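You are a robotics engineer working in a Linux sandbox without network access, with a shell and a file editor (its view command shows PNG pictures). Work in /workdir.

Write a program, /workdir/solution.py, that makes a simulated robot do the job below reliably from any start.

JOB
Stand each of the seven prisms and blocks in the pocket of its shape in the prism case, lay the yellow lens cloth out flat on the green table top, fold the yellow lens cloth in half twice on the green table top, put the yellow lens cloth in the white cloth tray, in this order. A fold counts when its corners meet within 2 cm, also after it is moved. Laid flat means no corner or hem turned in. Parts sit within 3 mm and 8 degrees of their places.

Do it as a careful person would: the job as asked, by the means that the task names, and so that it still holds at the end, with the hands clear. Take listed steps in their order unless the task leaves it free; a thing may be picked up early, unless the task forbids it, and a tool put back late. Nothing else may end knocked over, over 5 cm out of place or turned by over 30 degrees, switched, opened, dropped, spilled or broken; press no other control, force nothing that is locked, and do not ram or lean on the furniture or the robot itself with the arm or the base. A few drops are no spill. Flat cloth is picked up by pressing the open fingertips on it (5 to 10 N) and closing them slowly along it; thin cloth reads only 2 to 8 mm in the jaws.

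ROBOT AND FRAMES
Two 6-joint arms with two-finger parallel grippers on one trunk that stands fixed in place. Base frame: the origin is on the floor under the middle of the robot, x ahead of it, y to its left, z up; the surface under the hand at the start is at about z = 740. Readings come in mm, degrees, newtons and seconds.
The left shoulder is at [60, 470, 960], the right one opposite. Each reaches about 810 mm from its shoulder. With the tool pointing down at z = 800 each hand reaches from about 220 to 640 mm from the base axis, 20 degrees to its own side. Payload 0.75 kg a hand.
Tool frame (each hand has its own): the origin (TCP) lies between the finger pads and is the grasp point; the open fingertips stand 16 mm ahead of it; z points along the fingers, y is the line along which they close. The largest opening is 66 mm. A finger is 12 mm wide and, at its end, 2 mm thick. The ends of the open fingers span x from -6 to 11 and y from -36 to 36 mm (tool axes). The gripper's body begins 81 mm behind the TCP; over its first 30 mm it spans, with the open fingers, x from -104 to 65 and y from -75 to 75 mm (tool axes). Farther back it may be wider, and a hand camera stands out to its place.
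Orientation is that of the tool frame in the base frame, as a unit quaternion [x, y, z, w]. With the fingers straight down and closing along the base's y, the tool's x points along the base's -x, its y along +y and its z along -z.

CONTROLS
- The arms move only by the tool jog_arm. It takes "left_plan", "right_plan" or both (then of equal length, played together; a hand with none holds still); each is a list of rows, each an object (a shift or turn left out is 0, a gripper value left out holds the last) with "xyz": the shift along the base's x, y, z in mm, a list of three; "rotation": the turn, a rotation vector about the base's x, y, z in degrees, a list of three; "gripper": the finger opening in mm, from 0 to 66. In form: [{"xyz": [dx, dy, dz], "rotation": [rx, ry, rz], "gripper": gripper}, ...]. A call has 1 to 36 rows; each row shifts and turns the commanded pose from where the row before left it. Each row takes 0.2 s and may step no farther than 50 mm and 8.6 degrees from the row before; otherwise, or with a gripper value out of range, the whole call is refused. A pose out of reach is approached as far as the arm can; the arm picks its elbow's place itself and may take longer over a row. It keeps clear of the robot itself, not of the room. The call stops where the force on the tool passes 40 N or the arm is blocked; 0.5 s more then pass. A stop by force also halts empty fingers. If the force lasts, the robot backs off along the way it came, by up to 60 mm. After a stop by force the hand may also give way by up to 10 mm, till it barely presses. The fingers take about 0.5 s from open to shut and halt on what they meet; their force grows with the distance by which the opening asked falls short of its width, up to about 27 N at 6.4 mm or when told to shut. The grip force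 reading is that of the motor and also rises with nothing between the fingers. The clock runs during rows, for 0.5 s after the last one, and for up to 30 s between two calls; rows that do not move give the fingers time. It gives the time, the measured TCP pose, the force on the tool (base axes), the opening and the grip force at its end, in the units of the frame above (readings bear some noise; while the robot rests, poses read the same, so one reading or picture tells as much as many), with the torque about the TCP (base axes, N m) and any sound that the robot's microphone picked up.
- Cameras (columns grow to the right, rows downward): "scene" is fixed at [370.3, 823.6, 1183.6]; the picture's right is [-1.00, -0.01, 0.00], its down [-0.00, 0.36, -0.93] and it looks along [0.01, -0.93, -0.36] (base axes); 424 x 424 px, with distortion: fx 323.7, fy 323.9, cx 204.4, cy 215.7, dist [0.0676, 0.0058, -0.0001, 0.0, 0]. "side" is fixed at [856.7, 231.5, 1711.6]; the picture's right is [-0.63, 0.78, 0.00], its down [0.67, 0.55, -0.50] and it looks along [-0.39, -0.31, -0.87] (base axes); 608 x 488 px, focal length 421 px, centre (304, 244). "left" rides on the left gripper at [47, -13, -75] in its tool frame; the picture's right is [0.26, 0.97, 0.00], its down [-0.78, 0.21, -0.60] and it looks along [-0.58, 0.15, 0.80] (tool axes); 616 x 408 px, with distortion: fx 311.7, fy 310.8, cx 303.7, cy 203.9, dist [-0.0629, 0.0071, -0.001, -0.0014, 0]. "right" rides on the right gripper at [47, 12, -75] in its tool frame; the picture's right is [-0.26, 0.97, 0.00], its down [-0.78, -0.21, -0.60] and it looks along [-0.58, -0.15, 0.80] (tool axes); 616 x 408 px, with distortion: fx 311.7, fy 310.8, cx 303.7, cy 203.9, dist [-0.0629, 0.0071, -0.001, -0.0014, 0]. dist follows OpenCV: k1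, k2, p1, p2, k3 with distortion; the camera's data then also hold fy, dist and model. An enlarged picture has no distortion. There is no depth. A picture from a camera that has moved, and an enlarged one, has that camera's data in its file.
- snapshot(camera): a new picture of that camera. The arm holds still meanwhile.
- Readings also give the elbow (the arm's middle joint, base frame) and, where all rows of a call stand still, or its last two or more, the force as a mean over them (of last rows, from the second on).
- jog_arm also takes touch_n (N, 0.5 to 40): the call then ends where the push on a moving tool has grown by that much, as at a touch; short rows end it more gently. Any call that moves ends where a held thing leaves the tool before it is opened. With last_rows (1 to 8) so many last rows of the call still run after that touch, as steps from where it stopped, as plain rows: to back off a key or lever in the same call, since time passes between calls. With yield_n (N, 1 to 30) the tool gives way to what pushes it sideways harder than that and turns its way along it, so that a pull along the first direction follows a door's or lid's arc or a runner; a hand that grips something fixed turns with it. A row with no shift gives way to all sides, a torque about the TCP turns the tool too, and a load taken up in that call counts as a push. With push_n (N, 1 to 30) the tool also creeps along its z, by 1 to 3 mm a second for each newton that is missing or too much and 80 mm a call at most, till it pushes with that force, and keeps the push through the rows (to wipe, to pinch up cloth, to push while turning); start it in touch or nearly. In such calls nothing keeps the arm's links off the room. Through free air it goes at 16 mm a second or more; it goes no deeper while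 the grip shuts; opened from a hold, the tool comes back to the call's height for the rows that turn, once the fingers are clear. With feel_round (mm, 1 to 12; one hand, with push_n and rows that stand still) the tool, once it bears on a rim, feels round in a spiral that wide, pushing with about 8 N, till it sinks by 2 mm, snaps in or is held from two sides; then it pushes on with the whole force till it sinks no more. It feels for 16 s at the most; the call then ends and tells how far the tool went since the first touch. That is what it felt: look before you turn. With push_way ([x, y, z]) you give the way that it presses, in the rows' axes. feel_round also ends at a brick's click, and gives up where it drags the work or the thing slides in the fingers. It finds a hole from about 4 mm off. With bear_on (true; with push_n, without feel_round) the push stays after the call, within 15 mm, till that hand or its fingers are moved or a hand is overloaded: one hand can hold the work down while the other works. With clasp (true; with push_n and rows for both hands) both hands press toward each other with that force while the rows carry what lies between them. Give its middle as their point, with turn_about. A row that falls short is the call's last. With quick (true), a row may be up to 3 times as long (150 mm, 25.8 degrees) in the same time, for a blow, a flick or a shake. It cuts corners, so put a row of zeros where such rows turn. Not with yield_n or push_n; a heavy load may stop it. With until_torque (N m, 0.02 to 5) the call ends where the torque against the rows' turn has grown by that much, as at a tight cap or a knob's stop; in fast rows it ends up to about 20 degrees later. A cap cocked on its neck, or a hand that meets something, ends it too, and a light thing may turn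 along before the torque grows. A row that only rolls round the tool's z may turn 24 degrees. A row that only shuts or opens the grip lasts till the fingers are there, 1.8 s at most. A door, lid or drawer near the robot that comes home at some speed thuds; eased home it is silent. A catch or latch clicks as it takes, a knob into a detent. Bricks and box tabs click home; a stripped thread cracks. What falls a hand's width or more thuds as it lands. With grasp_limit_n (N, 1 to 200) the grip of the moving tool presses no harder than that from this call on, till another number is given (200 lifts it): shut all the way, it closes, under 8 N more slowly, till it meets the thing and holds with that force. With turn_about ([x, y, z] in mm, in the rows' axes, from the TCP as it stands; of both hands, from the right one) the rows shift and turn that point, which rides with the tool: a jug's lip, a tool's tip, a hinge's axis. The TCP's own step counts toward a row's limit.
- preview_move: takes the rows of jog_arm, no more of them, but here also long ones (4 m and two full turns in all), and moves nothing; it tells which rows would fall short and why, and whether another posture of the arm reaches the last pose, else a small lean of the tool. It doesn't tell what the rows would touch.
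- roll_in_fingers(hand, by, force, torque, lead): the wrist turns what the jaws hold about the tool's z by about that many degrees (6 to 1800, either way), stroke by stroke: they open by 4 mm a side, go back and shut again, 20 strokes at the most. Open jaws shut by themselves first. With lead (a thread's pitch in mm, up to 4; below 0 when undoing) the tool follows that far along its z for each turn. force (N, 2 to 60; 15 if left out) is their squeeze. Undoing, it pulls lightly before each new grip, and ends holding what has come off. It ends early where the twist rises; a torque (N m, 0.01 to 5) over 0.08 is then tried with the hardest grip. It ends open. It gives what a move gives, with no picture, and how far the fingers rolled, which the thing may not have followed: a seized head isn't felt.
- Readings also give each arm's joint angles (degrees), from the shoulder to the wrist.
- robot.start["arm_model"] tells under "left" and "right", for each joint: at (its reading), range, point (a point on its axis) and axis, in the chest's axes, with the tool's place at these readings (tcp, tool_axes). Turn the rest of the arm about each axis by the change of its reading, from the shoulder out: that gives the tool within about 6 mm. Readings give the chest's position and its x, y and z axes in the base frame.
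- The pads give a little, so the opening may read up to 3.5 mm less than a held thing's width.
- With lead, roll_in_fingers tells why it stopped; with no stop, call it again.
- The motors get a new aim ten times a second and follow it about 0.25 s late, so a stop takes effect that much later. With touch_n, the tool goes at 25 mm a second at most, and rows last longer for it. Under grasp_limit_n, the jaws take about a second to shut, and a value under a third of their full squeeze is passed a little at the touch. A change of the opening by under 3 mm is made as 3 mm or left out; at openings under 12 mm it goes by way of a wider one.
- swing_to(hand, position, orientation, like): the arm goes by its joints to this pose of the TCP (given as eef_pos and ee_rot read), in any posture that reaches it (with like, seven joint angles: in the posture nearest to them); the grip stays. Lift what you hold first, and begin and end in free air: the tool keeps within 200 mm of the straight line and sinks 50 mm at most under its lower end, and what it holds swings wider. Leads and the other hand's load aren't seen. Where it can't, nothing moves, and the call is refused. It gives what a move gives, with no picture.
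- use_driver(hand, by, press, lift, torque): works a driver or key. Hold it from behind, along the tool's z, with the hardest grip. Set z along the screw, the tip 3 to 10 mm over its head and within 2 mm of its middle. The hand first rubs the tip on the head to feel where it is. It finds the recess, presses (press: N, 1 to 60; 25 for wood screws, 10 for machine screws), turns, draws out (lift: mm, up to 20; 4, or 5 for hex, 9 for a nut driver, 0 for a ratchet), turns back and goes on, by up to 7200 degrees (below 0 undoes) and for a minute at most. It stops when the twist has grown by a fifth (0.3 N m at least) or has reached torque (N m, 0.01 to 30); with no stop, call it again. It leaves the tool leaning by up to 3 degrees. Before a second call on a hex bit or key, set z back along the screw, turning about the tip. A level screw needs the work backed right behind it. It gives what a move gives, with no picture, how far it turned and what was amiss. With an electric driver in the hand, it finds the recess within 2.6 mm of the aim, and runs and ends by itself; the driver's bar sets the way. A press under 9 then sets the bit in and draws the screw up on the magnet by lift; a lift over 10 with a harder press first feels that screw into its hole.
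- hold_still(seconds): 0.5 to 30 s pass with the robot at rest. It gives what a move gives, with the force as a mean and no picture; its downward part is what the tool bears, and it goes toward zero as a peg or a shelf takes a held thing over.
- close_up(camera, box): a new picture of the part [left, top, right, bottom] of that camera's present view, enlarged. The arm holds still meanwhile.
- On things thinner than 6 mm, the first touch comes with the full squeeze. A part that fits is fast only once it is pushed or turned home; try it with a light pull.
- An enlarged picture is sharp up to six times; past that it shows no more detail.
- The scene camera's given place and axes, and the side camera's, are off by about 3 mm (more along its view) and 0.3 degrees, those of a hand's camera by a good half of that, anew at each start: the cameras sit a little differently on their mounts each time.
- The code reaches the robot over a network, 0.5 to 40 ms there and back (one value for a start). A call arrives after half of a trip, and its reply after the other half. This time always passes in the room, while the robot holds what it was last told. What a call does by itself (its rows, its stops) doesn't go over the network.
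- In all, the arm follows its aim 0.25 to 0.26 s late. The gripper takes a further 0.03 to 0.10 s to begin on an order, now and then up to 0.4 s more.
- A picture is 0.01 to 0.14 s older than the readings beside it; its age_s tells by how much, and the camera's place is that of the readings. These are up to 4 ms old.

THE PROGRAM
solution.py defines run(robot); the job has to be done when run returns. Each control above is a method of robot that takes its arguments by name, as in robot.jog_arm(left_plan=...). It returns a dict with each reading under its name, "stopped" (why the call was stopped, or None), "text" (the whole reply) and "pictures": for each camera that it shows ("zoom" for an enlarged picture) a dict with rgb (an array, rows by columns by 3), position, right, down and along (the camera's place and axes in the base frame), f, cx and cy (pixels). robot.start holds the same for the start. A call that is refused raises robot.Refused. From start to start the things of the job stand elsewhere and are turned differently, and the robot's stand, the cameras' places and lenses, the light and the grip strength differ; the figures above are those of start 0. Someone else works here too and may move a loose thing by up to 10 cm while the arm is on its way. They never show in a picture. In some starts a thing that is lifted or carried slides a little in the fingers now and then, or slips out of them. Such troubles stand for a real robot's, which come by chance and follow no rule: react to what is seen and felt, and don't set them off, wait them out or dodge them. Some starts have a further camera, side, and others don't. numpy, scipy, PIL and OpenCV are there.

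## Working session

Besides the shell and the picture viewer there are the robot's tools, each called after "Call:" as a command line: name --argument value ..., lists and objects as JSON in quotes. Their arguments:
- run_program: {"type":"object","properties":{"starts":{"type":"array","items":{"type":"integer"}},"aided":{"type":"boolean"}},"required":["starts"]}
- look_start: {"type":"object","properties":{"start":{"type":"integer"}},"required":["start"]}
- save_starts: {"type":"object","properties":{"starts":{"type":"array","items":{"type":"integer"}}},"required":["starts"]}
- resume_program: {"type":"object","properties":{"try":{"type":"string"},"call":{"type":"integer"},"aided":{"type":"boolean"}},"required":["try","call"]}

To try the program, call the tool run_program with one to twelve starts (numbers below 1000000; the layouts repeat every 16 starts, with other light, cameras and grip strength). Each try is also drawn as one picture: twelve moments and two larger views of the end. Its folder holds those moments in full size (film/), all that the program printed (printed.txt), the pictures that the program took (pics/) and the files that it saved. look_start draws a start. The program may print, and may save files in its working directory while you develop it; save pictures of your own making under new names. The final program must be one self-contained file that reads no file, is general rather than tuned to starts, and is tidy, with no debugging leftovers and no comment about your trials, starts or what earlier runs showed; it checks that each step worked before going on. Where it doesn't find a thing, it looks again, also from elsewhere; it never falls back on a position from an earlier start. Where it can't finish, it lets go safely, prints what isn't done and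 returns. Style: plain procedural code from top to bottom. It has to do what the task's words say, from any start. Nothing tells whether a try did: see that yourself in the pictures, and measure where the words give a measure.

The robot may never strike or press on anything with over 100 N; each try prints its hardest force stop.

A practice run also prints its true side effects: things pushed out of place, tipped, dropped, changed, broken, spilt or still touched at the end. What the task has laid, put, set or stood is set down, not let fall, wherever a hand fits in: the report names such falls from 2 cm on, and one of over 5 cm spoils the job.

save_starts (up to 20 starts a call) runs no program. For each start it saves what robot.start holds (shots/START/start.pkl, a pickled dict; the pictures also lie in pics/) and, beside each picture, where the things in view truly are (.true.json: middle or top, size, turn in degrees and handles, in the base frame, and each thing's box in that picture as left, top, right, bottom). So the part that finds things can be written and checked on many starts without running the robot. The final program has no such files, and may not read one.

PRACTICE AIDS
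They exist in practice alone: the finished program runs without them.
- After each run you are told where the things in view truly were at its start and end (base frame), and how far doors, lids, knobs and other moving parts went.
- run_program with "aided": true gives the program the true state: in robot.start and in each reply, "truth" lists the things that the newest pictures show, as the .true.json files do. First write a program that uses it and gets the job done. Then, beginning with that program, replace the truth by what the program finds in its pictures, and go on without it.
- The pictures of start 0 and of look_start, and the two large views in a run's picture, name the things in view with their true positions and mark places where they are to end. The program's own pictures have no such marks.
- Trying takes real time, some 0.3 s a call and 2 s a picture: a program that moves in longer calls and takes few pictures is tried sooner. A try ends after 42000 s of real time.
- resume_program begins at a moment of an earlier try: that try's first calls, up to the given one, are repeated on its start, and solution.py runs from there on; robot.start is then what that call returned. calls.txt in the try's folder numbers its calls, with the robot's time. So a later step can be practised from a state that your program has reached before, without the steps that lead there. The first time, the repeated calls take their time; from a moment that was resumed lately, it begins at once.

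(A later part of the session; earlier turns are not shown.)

View /workdir/v/a.png

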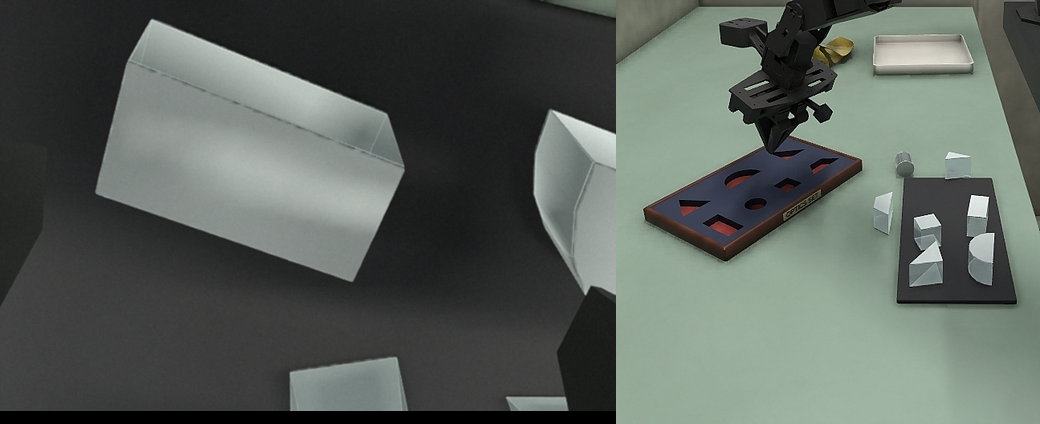

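View /workdir/runs/002_start0/film.png

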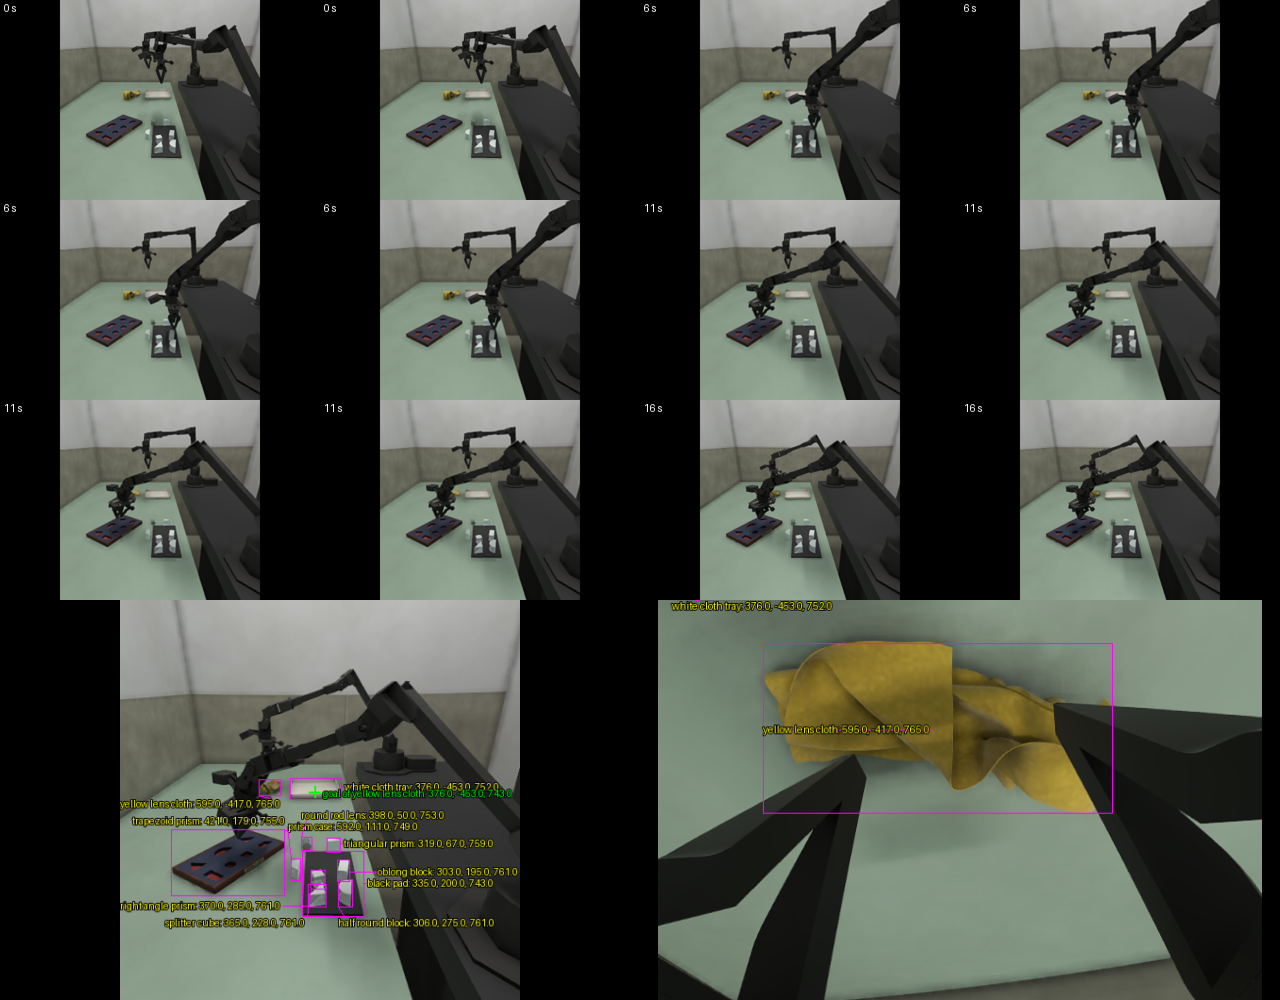

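```bash
cd /workdir; cat > dev/lib0.py <<'EOF'
import numpy as np, pickle, time, cv2
from scipy.spatial.transform import Rotation as Rot
LOG=[]; st={}; rb=[None]
SH={'left':np.array([60,470,960.]),'right':np.array([60,-470,960.])}
def down(yaw=0,lean=0):
    return Rot.from_euler('z',yaw,degrees=True)*Rot.from_euler('y',-lean,degrees=True)*Rot.from_quat([0,1,0,0])
def radial(h,p): return np.degrees(np.arctan2(p[1]-SH[h][1],p[0]-SH[h][0]))
def pose(h): return np.array(st[h+'_eef_pos']),Rot.from_quat(st[h+'_ee_rot'])
def init(robot):
    rb[0]=robot; st.update(robot.start)
def jog(**k):
    r=rb[0].jog_arm(**k); st.update(r); return r
def go2(t,step=30,rstep=6,g=None,say=True,**kw):
    n=1;D={}
    for h,(p,R) in t.items():
        p0,R0=pose(h); d=np.array(p)-p0; rv=(R*R0.inv()).as_rotvec(degrees=True); D[h]=(d,rv)
        n=max(n,int(max(np.linalg.norm(d)/step,np.linalg.norm(rv)/rstep))+1)
    left=n
    while left>0:
        m=min(left,36); plans={}
        for h,(d,rv) in D.items():
            rows=[dict(xyz=(d/n).tolist(),rotation=(rv/n).tolist()) for i in range(m)]
            if g is not None: rows[0]['gripper']=g
            plans[h+'_plan']=rows
        r=jog(**plans,**kw); left-=m
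        if r['stopped']: break
    if say:
      for h,(p,R) in t.items():
        print('go',h,np.round(p),'->',r[h+'_eef_pos'],np.round((Rot.from_quat(r[h+'_ee_rot'])*R.inv()).as_rotvec(degrees=True),1),r['stopped'],r['clock'],r[h+'_force'],r[h+'_opening'])
    return r
def go(h,p,R,**k): return go2({h:(p,R)},**k)
def snap(c,box=None,tag=''):
    r=rb[0].snapshot(camera=c) if box is None else rb[0].close_up(camera=c,box=[int(b) for b in box])
    pic=r['pictures'][c if box is None else 'zoom']
    LOG.append(dict(cam=c,box=box,pic=pic,tag=tag,truth=r.get('truth'),st={k:v for k,v in st.items() if k not in('pictures','text','truth','arm_model')}))
    return pic,r.get('truth')
def thing(truth,name):
    ts=truth['things'] if isinstance(truth,dict) else truth
    for t in ts:
        if t['name']==name: return t
def project(pic,P):
    d=np.atleast_2d(P)-pic['position']; z=d@pic['along']; x=d@pic['right']/z; y=d@pic['down']/z
    if 'dist' in pic:
        k1,k2,p1,p2,k3=pic['dist']; r2=x*x+y*y; s=1+k1*r2+k2*r2*r2
        x,y=x*s+2*p1*x*y+p2*(r2+2*x*x),y*s+p1*(r2+2*y*y)+2*p2*x*y
    return np.c_[pic['f']*x+pic['cx'],pic.get('fy',pic['f'])*y+pic['cy']]
def save(): pickle.dump(LOG,open('log.pkl','wb'))
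EOF
cat > dev/e1.py <<'EOF'
def run(robot):
    init(robot)
    tr=robot.start['truth']; print(type(tr), str(tr)[:300])
    c=np.array(thing(tr,'prism case')['centre']); h='left'
    rng=np.random.default_rng(0)
    for cam in('side','scene'):
        u=project(robot.start['pictures'][cam],c)[0]
        snap(cam,[u[0]-90,u[1]-75,u[0]+90,u[1]+75],'fixed')
    for i in range(30):
        yaw=radial(h,c)+rng.uniform(-70,70); lean=rng.uniform(-15,35)
        if i<3: yaw=radial(h,c); lean=-10*i
        R=down(yaw,lean)*Rot.from_euler('x',rng.uniform(-15,15) if i>=3 else 0,degrees=True)
        dist=rng.uniform(220,330)
        al=R.apply([-0.36,0.10,0.93])
        p=c-al*dist-R.apply([47,-13,-75])
        p[2]=max(p[2],830)
        go(h,p,R); pic,_=snap(h,tag='cal')
        if i<3:
            u=project(pic,c)[0]; snap(h,[u[0]-150,u[1]-100,u[0]+150,u[1]+100],'zoom')
    save()
EOF
cat dev/lib0.py dev/e1.py > solution.py
```

```text
(no output)
```

Call:
run_program --starts '[6,0,14]' --aided true

```text
start 6: the program ran to its end; ended at 78 s after 65 calls; force stops 0; side effects: none; picture: runs/003_start6/film.png
truly, at the start (base frame, mm): prism case middle [563.0, 422.0, 749.0], turned 102.0 degrees; triangular prism middle [301.0, 303.0, 761.0], turned -25.0 degrees; half round block middle [306.0, 475.0, 761.0], turned -98.0 degrees; right angle prism middle [384.0, 506.0, 761.0], turned -7.0 degrees; oblong block middle [303.0, 395.0, 761.0], turned -10.0 degrees; round rod lens middle [394.0, 251.0, 755.0], turned 120.0 degrees; splitter cube middle [365.0, 428.0, 761.0], turned -70.0 degrees; trapezoid prism middle [387.0, 361.0, 761.0], turned -44.0 degrees; yellow lens cloth middle [612.0, -292.0, 757.0], its own corners [[560.0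, -193.0, 741.0], [637.0, -259.0, 741.0], [694.0, -429.0, 741.0], [574.0, -267.0, 763.0]], 22% lying open; green table top top [635.0, 350.0, 740.0], turned -90.0 degrees; white cloth tray inside top [380.0, -208.0, 743.0], turned -76.0 degrees; black pad middle [335.0, 400.0, 743.0], turned -90.0 degrees; white cloth tray middle [380.0, -208.0, 752.0], turned -76.0 degrees
truly, at the end (base frame, mm): prism case middle [563.0, 422.0, 749.0], turned 102.0 degrees; triangular prism middle [301.0, 303.0, 761.0], turned -25.0 degrees; half round block middle [306.0, 475.0, 761.0], turned -98.0 degrees; right angle prism middle [384.0, 506.0, 761.0], turned -7.0 degrees; oblong block middle [303.0, 395.0, 761.0], turned -10.0 degrees; round rod lens middle [394.0, 251.0, 755.0], turned 120.0 degrees; splitter cube middle [365.0, 428.0, 761.0], turned -70.0 degrees; trapezoid prism middle [387.0, 361.0, 761.0], turned -44.0 degrees; yellow lens cloth middle [612.0, -292.0, 757.0], its own corners [[560.0, -193.0, 741.0], [637.0, -259.0, 741.0], [694.0, -429.0, 741.0], [574.0, -267.0, 763.0]], 22% lying open; green table top top [635.0, 350.0, 740.0], turned -90.0 degrees; white cloth tray inside top [380.0, -208.0, 743.0], turned -76.0 degrees; black pad middle [335.0, 400.0, 743.0], turned -90.0 degrees; white cloth tray middle [380.0, -208.0, 752.0], turned -76.0 degrees; blue t-shirt middle [587.0, 923.0, 784.0], its own corners (two of the hem, then the upper outer ends) [[493.0, 914.0, 743.0], [597.0, 941.0, 742.0], [506.0, 794.0, 752.0], [518.0, 982.0, 741.0]], the middle of its top edge [697.0, 890.0, 745.0], 12% lying open
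530. 407. 881.] -> [530.3, 410.2, 880.4] [ 0.3  0.3 -0.3] None 15.3 [-12.8, 2.1, -1.5] 66.1
go left [501. 519. 914.] -> [500.9, 516.3, 901.0] [-0.7  2.1  0.3] None 18.0 [-2.5, -1.4, -4.8] 66.1
go left [425. 513. 877.] -> [427.7, 514.3, 884.8] [ 0.7 -0.1  0.3] None 19.9 [9.7, 4.0, -3.3] 66.1
go left [488. 382. 871.] -> [485.2, 385.9, 877.5] [ 1.7 -0.2 -0.4] None 22.2 [-9.6, 4.1, 0.4] 66.1
go left [500. 356. 913.] -> [500.8, 356.0, 911.1] [ 0.6 -0.  -0. ] None 23.4 [-10.9, 4.9, -0.5] 66.1
go left [490. 294. 879.] -> [491.8, 293.2, 879.3] [-0.1  0.2 -0.1] None 25.1 [-9.3, 8.2, 0.5] 66.1
go left [472. 443. 899.] -> [469.1, 439.1, 887.2] [-0.5  2.3  0.4] None 28.4 [-0.3, -1.3, -7.6] 66.1
go left [546. 401. 890.] -> [549.4, 405.0, 901.7] [ 2.5 -0.2 -0.1] None 31.7 [-14.8, 2.1, -1.3] 66.1
go left [482. 287. 917.] -> [484.5, 287.7, 904.3] [ 0.2  1.4 -0.1] None 33.2 [3.1, -3.1, -2.3] 66.1
go left [499. 455. 918.] -> [496.4, 451.9, 930.9] [-2.1  1.8  0.5] None 37.5 [-10.2, 0.5, -3.3] 66.1
go left [563. 357. 915.] -> [564.7, 360.3, 914.8] [ 1.1  1.  -0.8] None 41.7 [-20.5, 7.1, -4.0] 66.1
go left [549. 429. 915.] -> [548.7, 425.2, 896.4] [-0.   3.   0.9] None 45.0 [20.6, -3.4, 0.1] 66.1
go left [525. 436. 918.] -> [525.8, 437.4, 921.6] [ 2.4  1.2 -0.3] None 47.9 [15.8, 0.0, -0.7] 66.1
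go left [538. 519. 901.] -> [535.5, 515.9, 914.5] [-2.8  0.7  0.5] None 51.3 [-14.2, -4.2, -1.2] 66.1
go left [536. 334. 929.] -> [535.5, 338.2, 930.4] [ 0.7  1.3 -0.6] None 56.1 [-14.9, 5.8, -1.9] 66.1
go left [510. 266. 890.] -> [509.9, 264.6, 889.6] [-0.2  0.2  0.2] None 57.4 [-11.0, 9.4, -0.5] 66.1
go left [483. 442. 908.] -> [479.6, 440.4, 898.7] [-0.7  1.5  0.2] None 60.5 [-3.5, -1.7, -5.7] 66.1
go left [479. 403. 867.] -> [482.9, 404.4, 868.8] [ 1.2  0.2 -0.1] None 62.2 [10.3, -1.5, -2.5] 66.1
go left [467. 400. 842.] -> [467.8, 400.9, 845.0] [ 0. -0.  1.] None 63.3 [7.8, -1.6, -3.2] 66.1
go left [467. 359. 846.] -> [465.0, 360.5, 853.0] [ 0.8 -1.  -1.2] None 64.6 [-7.6, 4.9, 2.4] 66.1
go left [484. 314. 879.] -> [485.2, 314.3, 877.6] [ 0.2 -0.4  0.2] None 66.0 [-9.3, 7.2, 1.5] 66.1
go left [502. 510. 872.] -> [502.2, 505.2, 873.7] [-0.6  0.9  0.2] None 70.1 [-10.6, -3.2, 0.7] 66.1
go left [513. 443. 876.] -> [508.7, 445.6, 861.3] [ 0.3  2.  -0.3] None 72.2 [-2.4, 0.0, -5.4] 66.1
go left [494. 313. 918.] -> [496.1, 313.5, 931.3] [ 1.4 -0.8 -1.2] None 74.3 [-11.0, 6.1, -2.4] 66.1
go left [502. 561. 929.] -> [504.9, 558.0, 930.1] [-0.6  1.1  0.6] None 78.4 [-12.3, -5.3, -0.7] 66.1

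start 0: the program ran to its end; ended at 65 s after 65 calls; force stops 0; side effects: none; picture: runs/003_start0/film.png
truly, at the start (base frame, mm): prism case middle [592.0, 111.0, 749.0], turned -123.0 degrees; triangular prism middle [319.0, 67.0, 759.0], turned 80.0 degrees; half round block middle [306.0, 275.0, 761.0], turned -98.0 degrees; right angle prism middle [370.0, 285.0, 761.0], turned -80.0 degrees; oblong block middle [303.0, 195.0, 761.0], turned -10.0 degrees; round rod lens middle [398.0, 50.0, 753.0], turned 7.0 degrees; splitter cube middle [365.0, 228.0, 761.0], turned -70.0 degrees; trapezoid prism middle [421.0, 179.0, 755.0], turned -93.0 degrees; yellow lens cloth middle [595.0, -417.0, 765.0], its own corners [[605.0, -319.0, 741.0], [604.0, -424.0, 740.0], [601.0, -554.0, 741.0], [546.0, -415.0, 761.0]], 20% lying open; green table top top [635.0, 150.0, 740.0], turned -90.0 degrees; white cloth tray inside top [376.0, -453.0, 743.0], turned -86.0 degrees; black pad middle [335.0, 200.0, 743.0], turned -90.0 degrees; white cloth tray middle [376.0, -453.0, 752.0], turned -86.0 degrees
truly, at the end (base frame, mm): prism case middle [592.0, 111.0, 749.0], turned -123.0 degrees; triangular prism middle [319.0, 67.0, 759.0], turned 80.0 degrees; half round block middle [306.0, 275.0, 761.0], turned -98.0 degrees; right angle prism middle [370.0, 285.0, 761.0], turned -80.0 degrees; oblong block middle [303.0, 195.0, 761.0], turned -10.0 degrees; round rod lens middle [398.0, 50.0, 753.0], turned 7.0 degrees; splitter cube middle [365.0, 228.0, 761.0], turned -70.0 degrees; trapezoid prism middle [421.0, 179.0, 755.0], turned -93.0 degrees; yellow lens cloth middle [595.0, -417.0, 765.0], its own corners [[605.0, -319.0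, 741.0], [604.0, -424.0, 740.0], [601.0, -554.0, 741.0], [546.0, -415.0, 761.0]], 20% lying open; green table top top [635.0, 150.0, 740.0], turned -90.0 degrees; white cloth tray inside top [376.0, -453.0, 743.0], turned -86.0 degrees; white cloth tray middle [376.0, -453.0, 752.0], turned -86.0 degrees; black pad middle [335.0, 200.0, 743.0], turned -90.0 degrees
81.] -> [554.7, 133.8, 895.1] [-0.6 -2.4 -8.9] None 11.3 [-11.9, 8.8, -0.3] 65.9
go left [584. 226. 914.] -> [584.2, 223.5, 911.8] [-0.4  1.   0.7] None 13.7 [-19.4, 6.7, -5.3] 65.9
go left [515. 257. 877.] -> [512.9, 256.8, 871.3] [ 0.6  0.6 -0.4] None 15.6 [12.9, -3.5, -3.6] 65.9
go left [507. 111. 871.] -> [507.3, 114.9, 882.5] [ 1.5 -0.9 -0.5] None 18.0 [-11.2, 11.5, -0.5] 65.9
go left [505.  83. 913.] -> [509.2, 82.7, 912.3] [ 0.7 -0.4 -0.2] None 19.3 [-17.0, 18.4, -4.1] 65.9
go left [467.  33. 879.] -> [465.3, 32.4, 878.0] [ 0.2 -0.2 -0.4] None 21.1 [-12.8, 20.9, -1.0] 65.9
go left [523. 173. 899.] -> [518.6, 171.8, 884.0] [0.6 2.6 0.9] None 24.4 [-5.1, 2.5, -6.4] 65.9
go left [567. 101. 890.] -> [554.5, 121.9, 901.8] [  2.2  -7.5 -24.7] None 27.2 [-13.4, 8.8, -1.0] 65.9
go left [457.  31. 917.] -> [458.1, 32.6, 917.4] [ 0.   0.  -0.3] None 28.8 [-14.3, 20.6, -3.4] 65.9
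go left [552. 171. 918.] -> [548.8, 170.1, 918.3] [-0.4  1.7  0.7] None 33.4 [-18.3, 11.0, -3.6] 65.9
go left [561.  54. 915.] -> [552.6, 134.2, 914.1] [ -5.   -0.1 -68.6] None 35.4 [-8.7, 6.7, -0.2] 65.9
go left [583. 123. 915.] -> [552.0, 131.8, 912.0] [ -4.4 -14.2  13.5] None 36.2 [4.4, -3.0, 2.3] 65.9
go left [565. 142. 918.] -> [546.5, 143.0, 895.6] [ 12.7 -10.7 -36.7] None 38.0 [12.5, -9.6, -1.5] 65.9
go left [616. 208. 901.] -> [565.3, 160.1, 914.1] [15.2 -5.8 33.3] None 39.2 [-3.5, 2.0, 1.2] 65.9
go left [526.  47. 929.] -> [549.8, 121.7, 900.6] [ -1.9   6.7 -56. ] None 41.0 [1.7, 0.3, -4.9] 65.9
go left [471.  -1. 890.] -> [496.0, 39.3, 910.1] [  1.1   8.1 -19.2] None 43.5 [-3.7, 8.1, 1.7] 65.9
go left [531. 167. 908.] -> [527.0, 166.4, 894.1] [0.  2.4 1.1] None 46.3 [-5.5, 2.0, -4.6] 65.9
go left [509. 134. 867.] -> [510.4, 136.1, 868.3] [ 1.2 -0.4 -0.1] None 48.1 [13.1, -9.8, -1.7] 65.9
go left [497. 137. 842.] -> [497.6, 137.8, 843.4] [ 0.3 -0.1  0.2] None 49.2 [11.3, -8.6, -3.7] 65.9
go left [478. 101. 846.] -> [477.8, 101.9, 861.7] [-0.1 -2.  -0.7] None 50.5 [-8.1, 11.1, 1.4] 65.9
go left [471.  54. 879.] -> [473.3, 53.6, 878.9] [ 0.3 -0.4  0.1] None 52.1 [-10.8, 16.4, 0.2] 65.9
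go left [580. 218. 872.] -> [578.5, 214.1, 872.3] [0.2 2.1 0.6] None 56.4 [-21.2, 5.9, -1.6] 65.9
go left [558. 153. 876.] -> [558.9, 155.6, 873.2] [ 0.9 -0.2 -0.6] None 58.6 [-19.4, 10.6, -2.1] 65.9
go left [480.  48. 918.] -> [487.9, 57.9, 912.6] [-1.2  1.6 -3.9] None 60.8 [-8.6, 11.5, -1.0] 65.9
go left [605. 262. 929.] -> [605.0, 261.6, 925.0] [-0.4  3.1  0.7] None 65.3 [9.8, -2.2, 1.6] 65.9

start 14: the program ran to its end; ended at 79 s after 65 calls; force stops 0; side effects: none; picture: runs/003_start14/film.png
truly, at the start (base frame, mm): prism case middle [533.0, 256.0, 749.0], turned -65.0 degrees; triangular prism middle [250.0, 103.0, 749.0], turned 161.0 degrees; half round block middle [281.0, 357.0, 761.0], turned -74.0 degrees; right angle prism middle [346.0, 351.0, 761.0], turned -27.0 degrees; oblong block middle [253.0, 245.0, 761.0], turned -10.0 degrees; round rod lens middle [319.0, 104.0, 755.0], turned -153.0 degrees; splitter cube middle [361.0, 260.0, 758.0], turned -177.0 degrees; trapezoid prism middle [332.0, 203.0, 761.0], turned 172.0 degrees; yellow lens cloth middle [538.0, -396.0, 760.0], its own corners [[531.0, -311.0, 741.0], [566.0, -400.0, 744.0], [564.0, -526.0, 741.0], [509.0, -399.0, 760.0]], 19% lying open; green table top top [585.0, 200.0, 740.0], turned -90.0 degrees; white cloth tray inside top [339.0, -387.0, 743.0], turned -101.0 degrees; black pad middle [285.0, 250.0, 743.0], turned -90.0 degrees; white cloth tray middle [339.0, -387.0, 752.0], turned -101.0 degrees
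truly, at the end (base frame, mm): prism case middle [533.0, 256.0, 749.0], turned -65.0 degrees; triangular prism middle [250.0, 103.0, 749.0], turned 161.0 degrees; half round block middle [281.0, 357.0, 761.0], turned -74.0 degrees; right angle prism middle [346.0, 351.0, 761.0], turned -27.0 degrees; oblong block middle [253.0, 245.0, 761.0], turned -10.0 degrees; round rod lens middle [319.0, 104.0, 755.0], turned -153.0 degrees; splitter cube middle [361.0, 260.0, 758.0], turned -177.0 degrees; trapezoid prism middle [332.0, 203.0, 761.0], turned 172.0 degrees; yellow lens cloth middle [538.0, -396.0, 760.0], its own corners [[531.0, -311.0, 741.0], [566.0, -400.0, 744.0], [564.0, -526.0, 741.0], [509.0, -399.0, 760.0]], 19% lying open; green table top top [585.0, 200.0, 740.0], turned -90.0 degrees; white cloth tray inside top [339.0, -387.0, 743.0], turned -101.0 degrees; white cloth tray middle [339.0, -387.0, 752.0], turned -101.0 degrees; black pad middle [285.0, 250.0, 743.0], turned -90.0 degrees; blue t-shirt middle [537.0, 772.0, 784.0], its own corners (two of the hem, then the upper outer ends) [[443.0, 764.0, 743.0], [548.0, 791.0, 742.0], [457.0, 643.0, 752.0], [468.0, 832.0, 741.0]], the middle of its top edge [648.0, 740.0, 745.0], 12% lying open
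go left [497. 253. 881.] -> [497.3, 255.3, 879.4] [ 0.6  0.4 -0.6] None 15.9 [-13.3, 7.8, -1.6] 66.0
go left [506. 368. 914.] -> [504.2, 364.9, 902.8] [0.1 2.4 0.4] None 18.6 [-5.1, 0.1, -4.7] 66.0
go left [432. 387. 877.] -> [435.0, 385.8, 884.3] [ 0.8 -0.5 -0.1] None 20.5 [10.9, 0.6, -2.7] 66.0
go left [449. 242. 871.] -> [448.0, 247.4, 877.5] [ 1.7 -1.  -0.2] None 23.0 [-8.3, 7.2, -0.1] 66.0
go left [452. 214. 913.] -> [451.9, 214.1, 909.9] [ 0.4  0.  -0.4] None 24.2 [-8.7, 8.4, -1.5] 66.0
go left [423. 158. 879.] -> [423.9, 156.5, 880.6] [ 0.1 -0.1  0.4] None 26.0 [-6.1, 7.6, 0.4] 66.0
go left [454. 305. 899.] -> [451.3, 304.2, 886.2] [-0.1  2.6 -0. ] None 29.3 [-2.6, -0.1, -6.8] 66.0
go left [510. 242. 890.] -> [512.9, 243.6, 900.2] [ 2.6 -0.6 -0.1] None 32.6 [-14.7, 6.9, -2.1] 66.0
go left [413. 155. 917.] -> [416.4, 150.6, 905.6] [ 0.6  1.3 -0.3] None 34.2 [8.7, -11.6, -2.8] 66.0
go left [484. 308. 918.] -> [478.8, 309.5, 927.7] [-0.9  2.5  0.8] None 38.5 [-10.2, 2.3, -2.9] 66.0
go left [512. 194. 915.] -> [514.4, 195.8, 915.7] [ 1.5  0.5 -0.9] None 42.6 [-21.9, 13.9, -3.8] 66.0
go left [522. 267. 915.] -> [520.8, 265.3, 897.6] [0.8 2.8 0.9] None 45.9 [20.4, -10.4, 0.3] 66.0
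go left [501. 282. 918.] -> [502.4, 281.6, 921.9] [2.9 0.2 0.2] None 49.0 [16.3, -6.1, 0.6] 66.0
go left [540. 356. 901.] -> [539.3, 355.1, 914.8] [-2.2  1.6  0.5] None 52.3 [-16.4, 1.2, -1.8] 66.0
go left [479. 181. 929.] -> [479.2, 183.3, 929.7] [ 1.2  1.  -1.1] None 57.0 [-14.0, 10.7, -3.7] 66.0
go left [433. 125. 890.] -> [435.4, 125.1, 893.2] [-0.6 -0.2  0.1] None 58.3 [-4.5, 6.1, 1.9] 66.0
go left [464. 301. 908.] -> [457.4, 301.7, 893.6] [0.2 1.6 0.6] None 61.5 [-3.9, 1.9, -5.1] 66.0
go left [447. 265. 867.] -> [450.2, 265.1, 868.2] [ 1.2  0.2 -0. ] None 63.2 [11.4, -4.8, -2.1] 66.0
go left [435. 266. 842.] -> [437.5, 266.3, 846.7] [-0.1 -0.5  0.7] None 64.2 [8.1, -5.3, -3.8] 66.0
go left [422. 227. 846.] -> [420.5, 229.9, 853.4] [ 0.2 -1.1 -1.5] None 65.5 [-6.0, 8.0, 1.6] 66.0
go left [424. 180. 879.] -> [424.8, 179.4, 878.9] [ 0.4 -0.2  0.5] None 66.9 [-7.4, 9.3, 0.3] 66.0
go left [504. 359. 872.] -> [501.6, 353.9, 871.6] [-0.3  1.5  0.4] None 71.0 [-13.8, -0.1, 0.6] 66.0
go left [492. 292. 876.] -> [489.9, 296.6, 862.0] [ 1.2  1.8 -0.8] None 73.1 [-4.9, 0.8, -6.3] 66.0
go left [433. 175. 918.] -> [437.4, 174.9, 929.7] [ 1.  -1.4 -1.2] None 75.2 [-9.4, 12.0, -1.7] 66.0
go left [521. 408. 929.] -> [519.5, 403.4, 931.3] [-0.3  1.2  0.4] None 79.4 [-14.3, -0.6, -1.6] 66.0
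```

```bash
cd /workdir; ls runs
```

```text
002_start0
003_start0
003_start14
003_start6
```

```bash
cd /workdir; head -c 600 runs/003_start6/printed.txt; python3 -c "
import pickle,cv2,numpy as np
ims=[]
for r in ['003_start6','003_start14']:
    L=pickle.load(open(f'runs/{r}/log.pkl','rb'))
    for e in L:
        if e['tag']=='zoom': ims.append(cv2.resize(e['pic']['rgb'][:,:,::-1],(616,411)))
cv2.imwrite('v/a.png',np.vstack([np.hstack(ims[i*3:i*3+3]) for i in range(2)]))
"
```

```text
<class 'list'> [{'name': 'prism case', 'centre': [563.0, 422.0, 749.0], 'size': [254.0, 154.0, 19.0], 'yaw': 102.0, 'tilt': 0, 'foot_top_z': [740.0, 759.0]}, {'name': 'triangular prism', 'centre': [301.0, 303.0, 761.0], 'size': [40.0, 34.0, 30.0], 'yaw': -25.0, 'tilt': 0, 'foot_top_z': [746.0, 776.0]}, {'name': 'h
go left [528. 416. 883.] -> [522.4, 414.6, 884.8] [-0.5  0.  -0.1] None 2.0 [-11.8, 1.1, 1.1] 66.1
go left [533. 406. 980.] -> [537.9, 408.1, 977.8] [-0.2 -0.6  0.1] None 3.3 [-16.6, 3.1, -4.1] 66.1
go left [574. 406. 941.] -> [569.3, 404.1, 943.4] [ 0.1 -0.6 -0.2] None 4.3 [-12.4, 1
```

View /workdir/v/a.png

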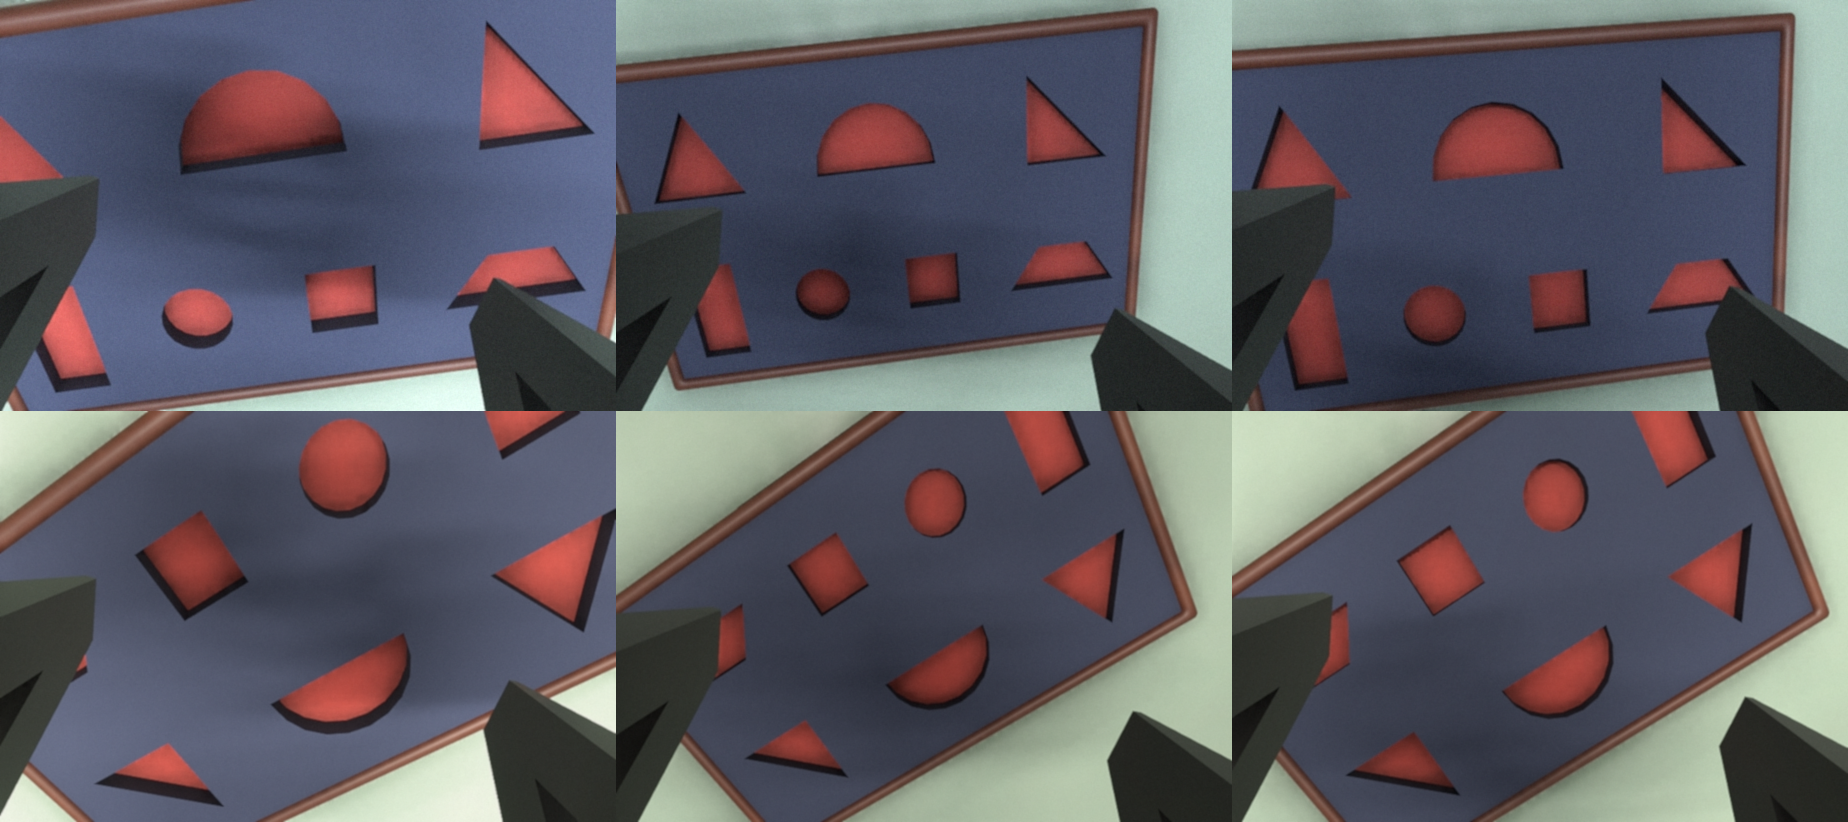

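```bash
cd /workdir; cat > dev/rect.py <<'EOF'
import sys; sys.path.insert(0,'dev')
from lib0 import *
ims=[]
for r in ['003_start6','003_start14']:
    L=pickle.load(open(f'runs/{r}/log.pkl','rb'))
    e=L[0]; t=thing(e['truth'],'prism case'); c=np.array(t['centre']); R=Rot.from_euler('z',t['yaw'],degrees=True)
    s=3.2; X,Y=np.meshgrid(np.arange(-140,140,1/s),np.arange(90,-90,-1/s))
    P=R.apply(np.c_[X.ravel(),Y.ravel(),np.full(X.size,9.)])+c
    u=project(e['pic'],P).astype(np.float32)
    im=cv2.remap(e['pic']['rgb'][:,:,::-1],u[:,0].reshape(X.shape),u[:,1].reshape(X.shape),cv2.INTER_CUBIC).copy()
    for x in range(-120,121,20):
        for y in range(-80,81,20): cv2.circle(im,(int((x+140)*s),int((90-y)*s)),2,(0,255,255) if x or y else (0,0,255),-1)
    ims.append(im)
cv2.imwrite('v/a.png',np.hstack(ims))
EOF
python3 dev/rect.py
```

```text
(no output)
```

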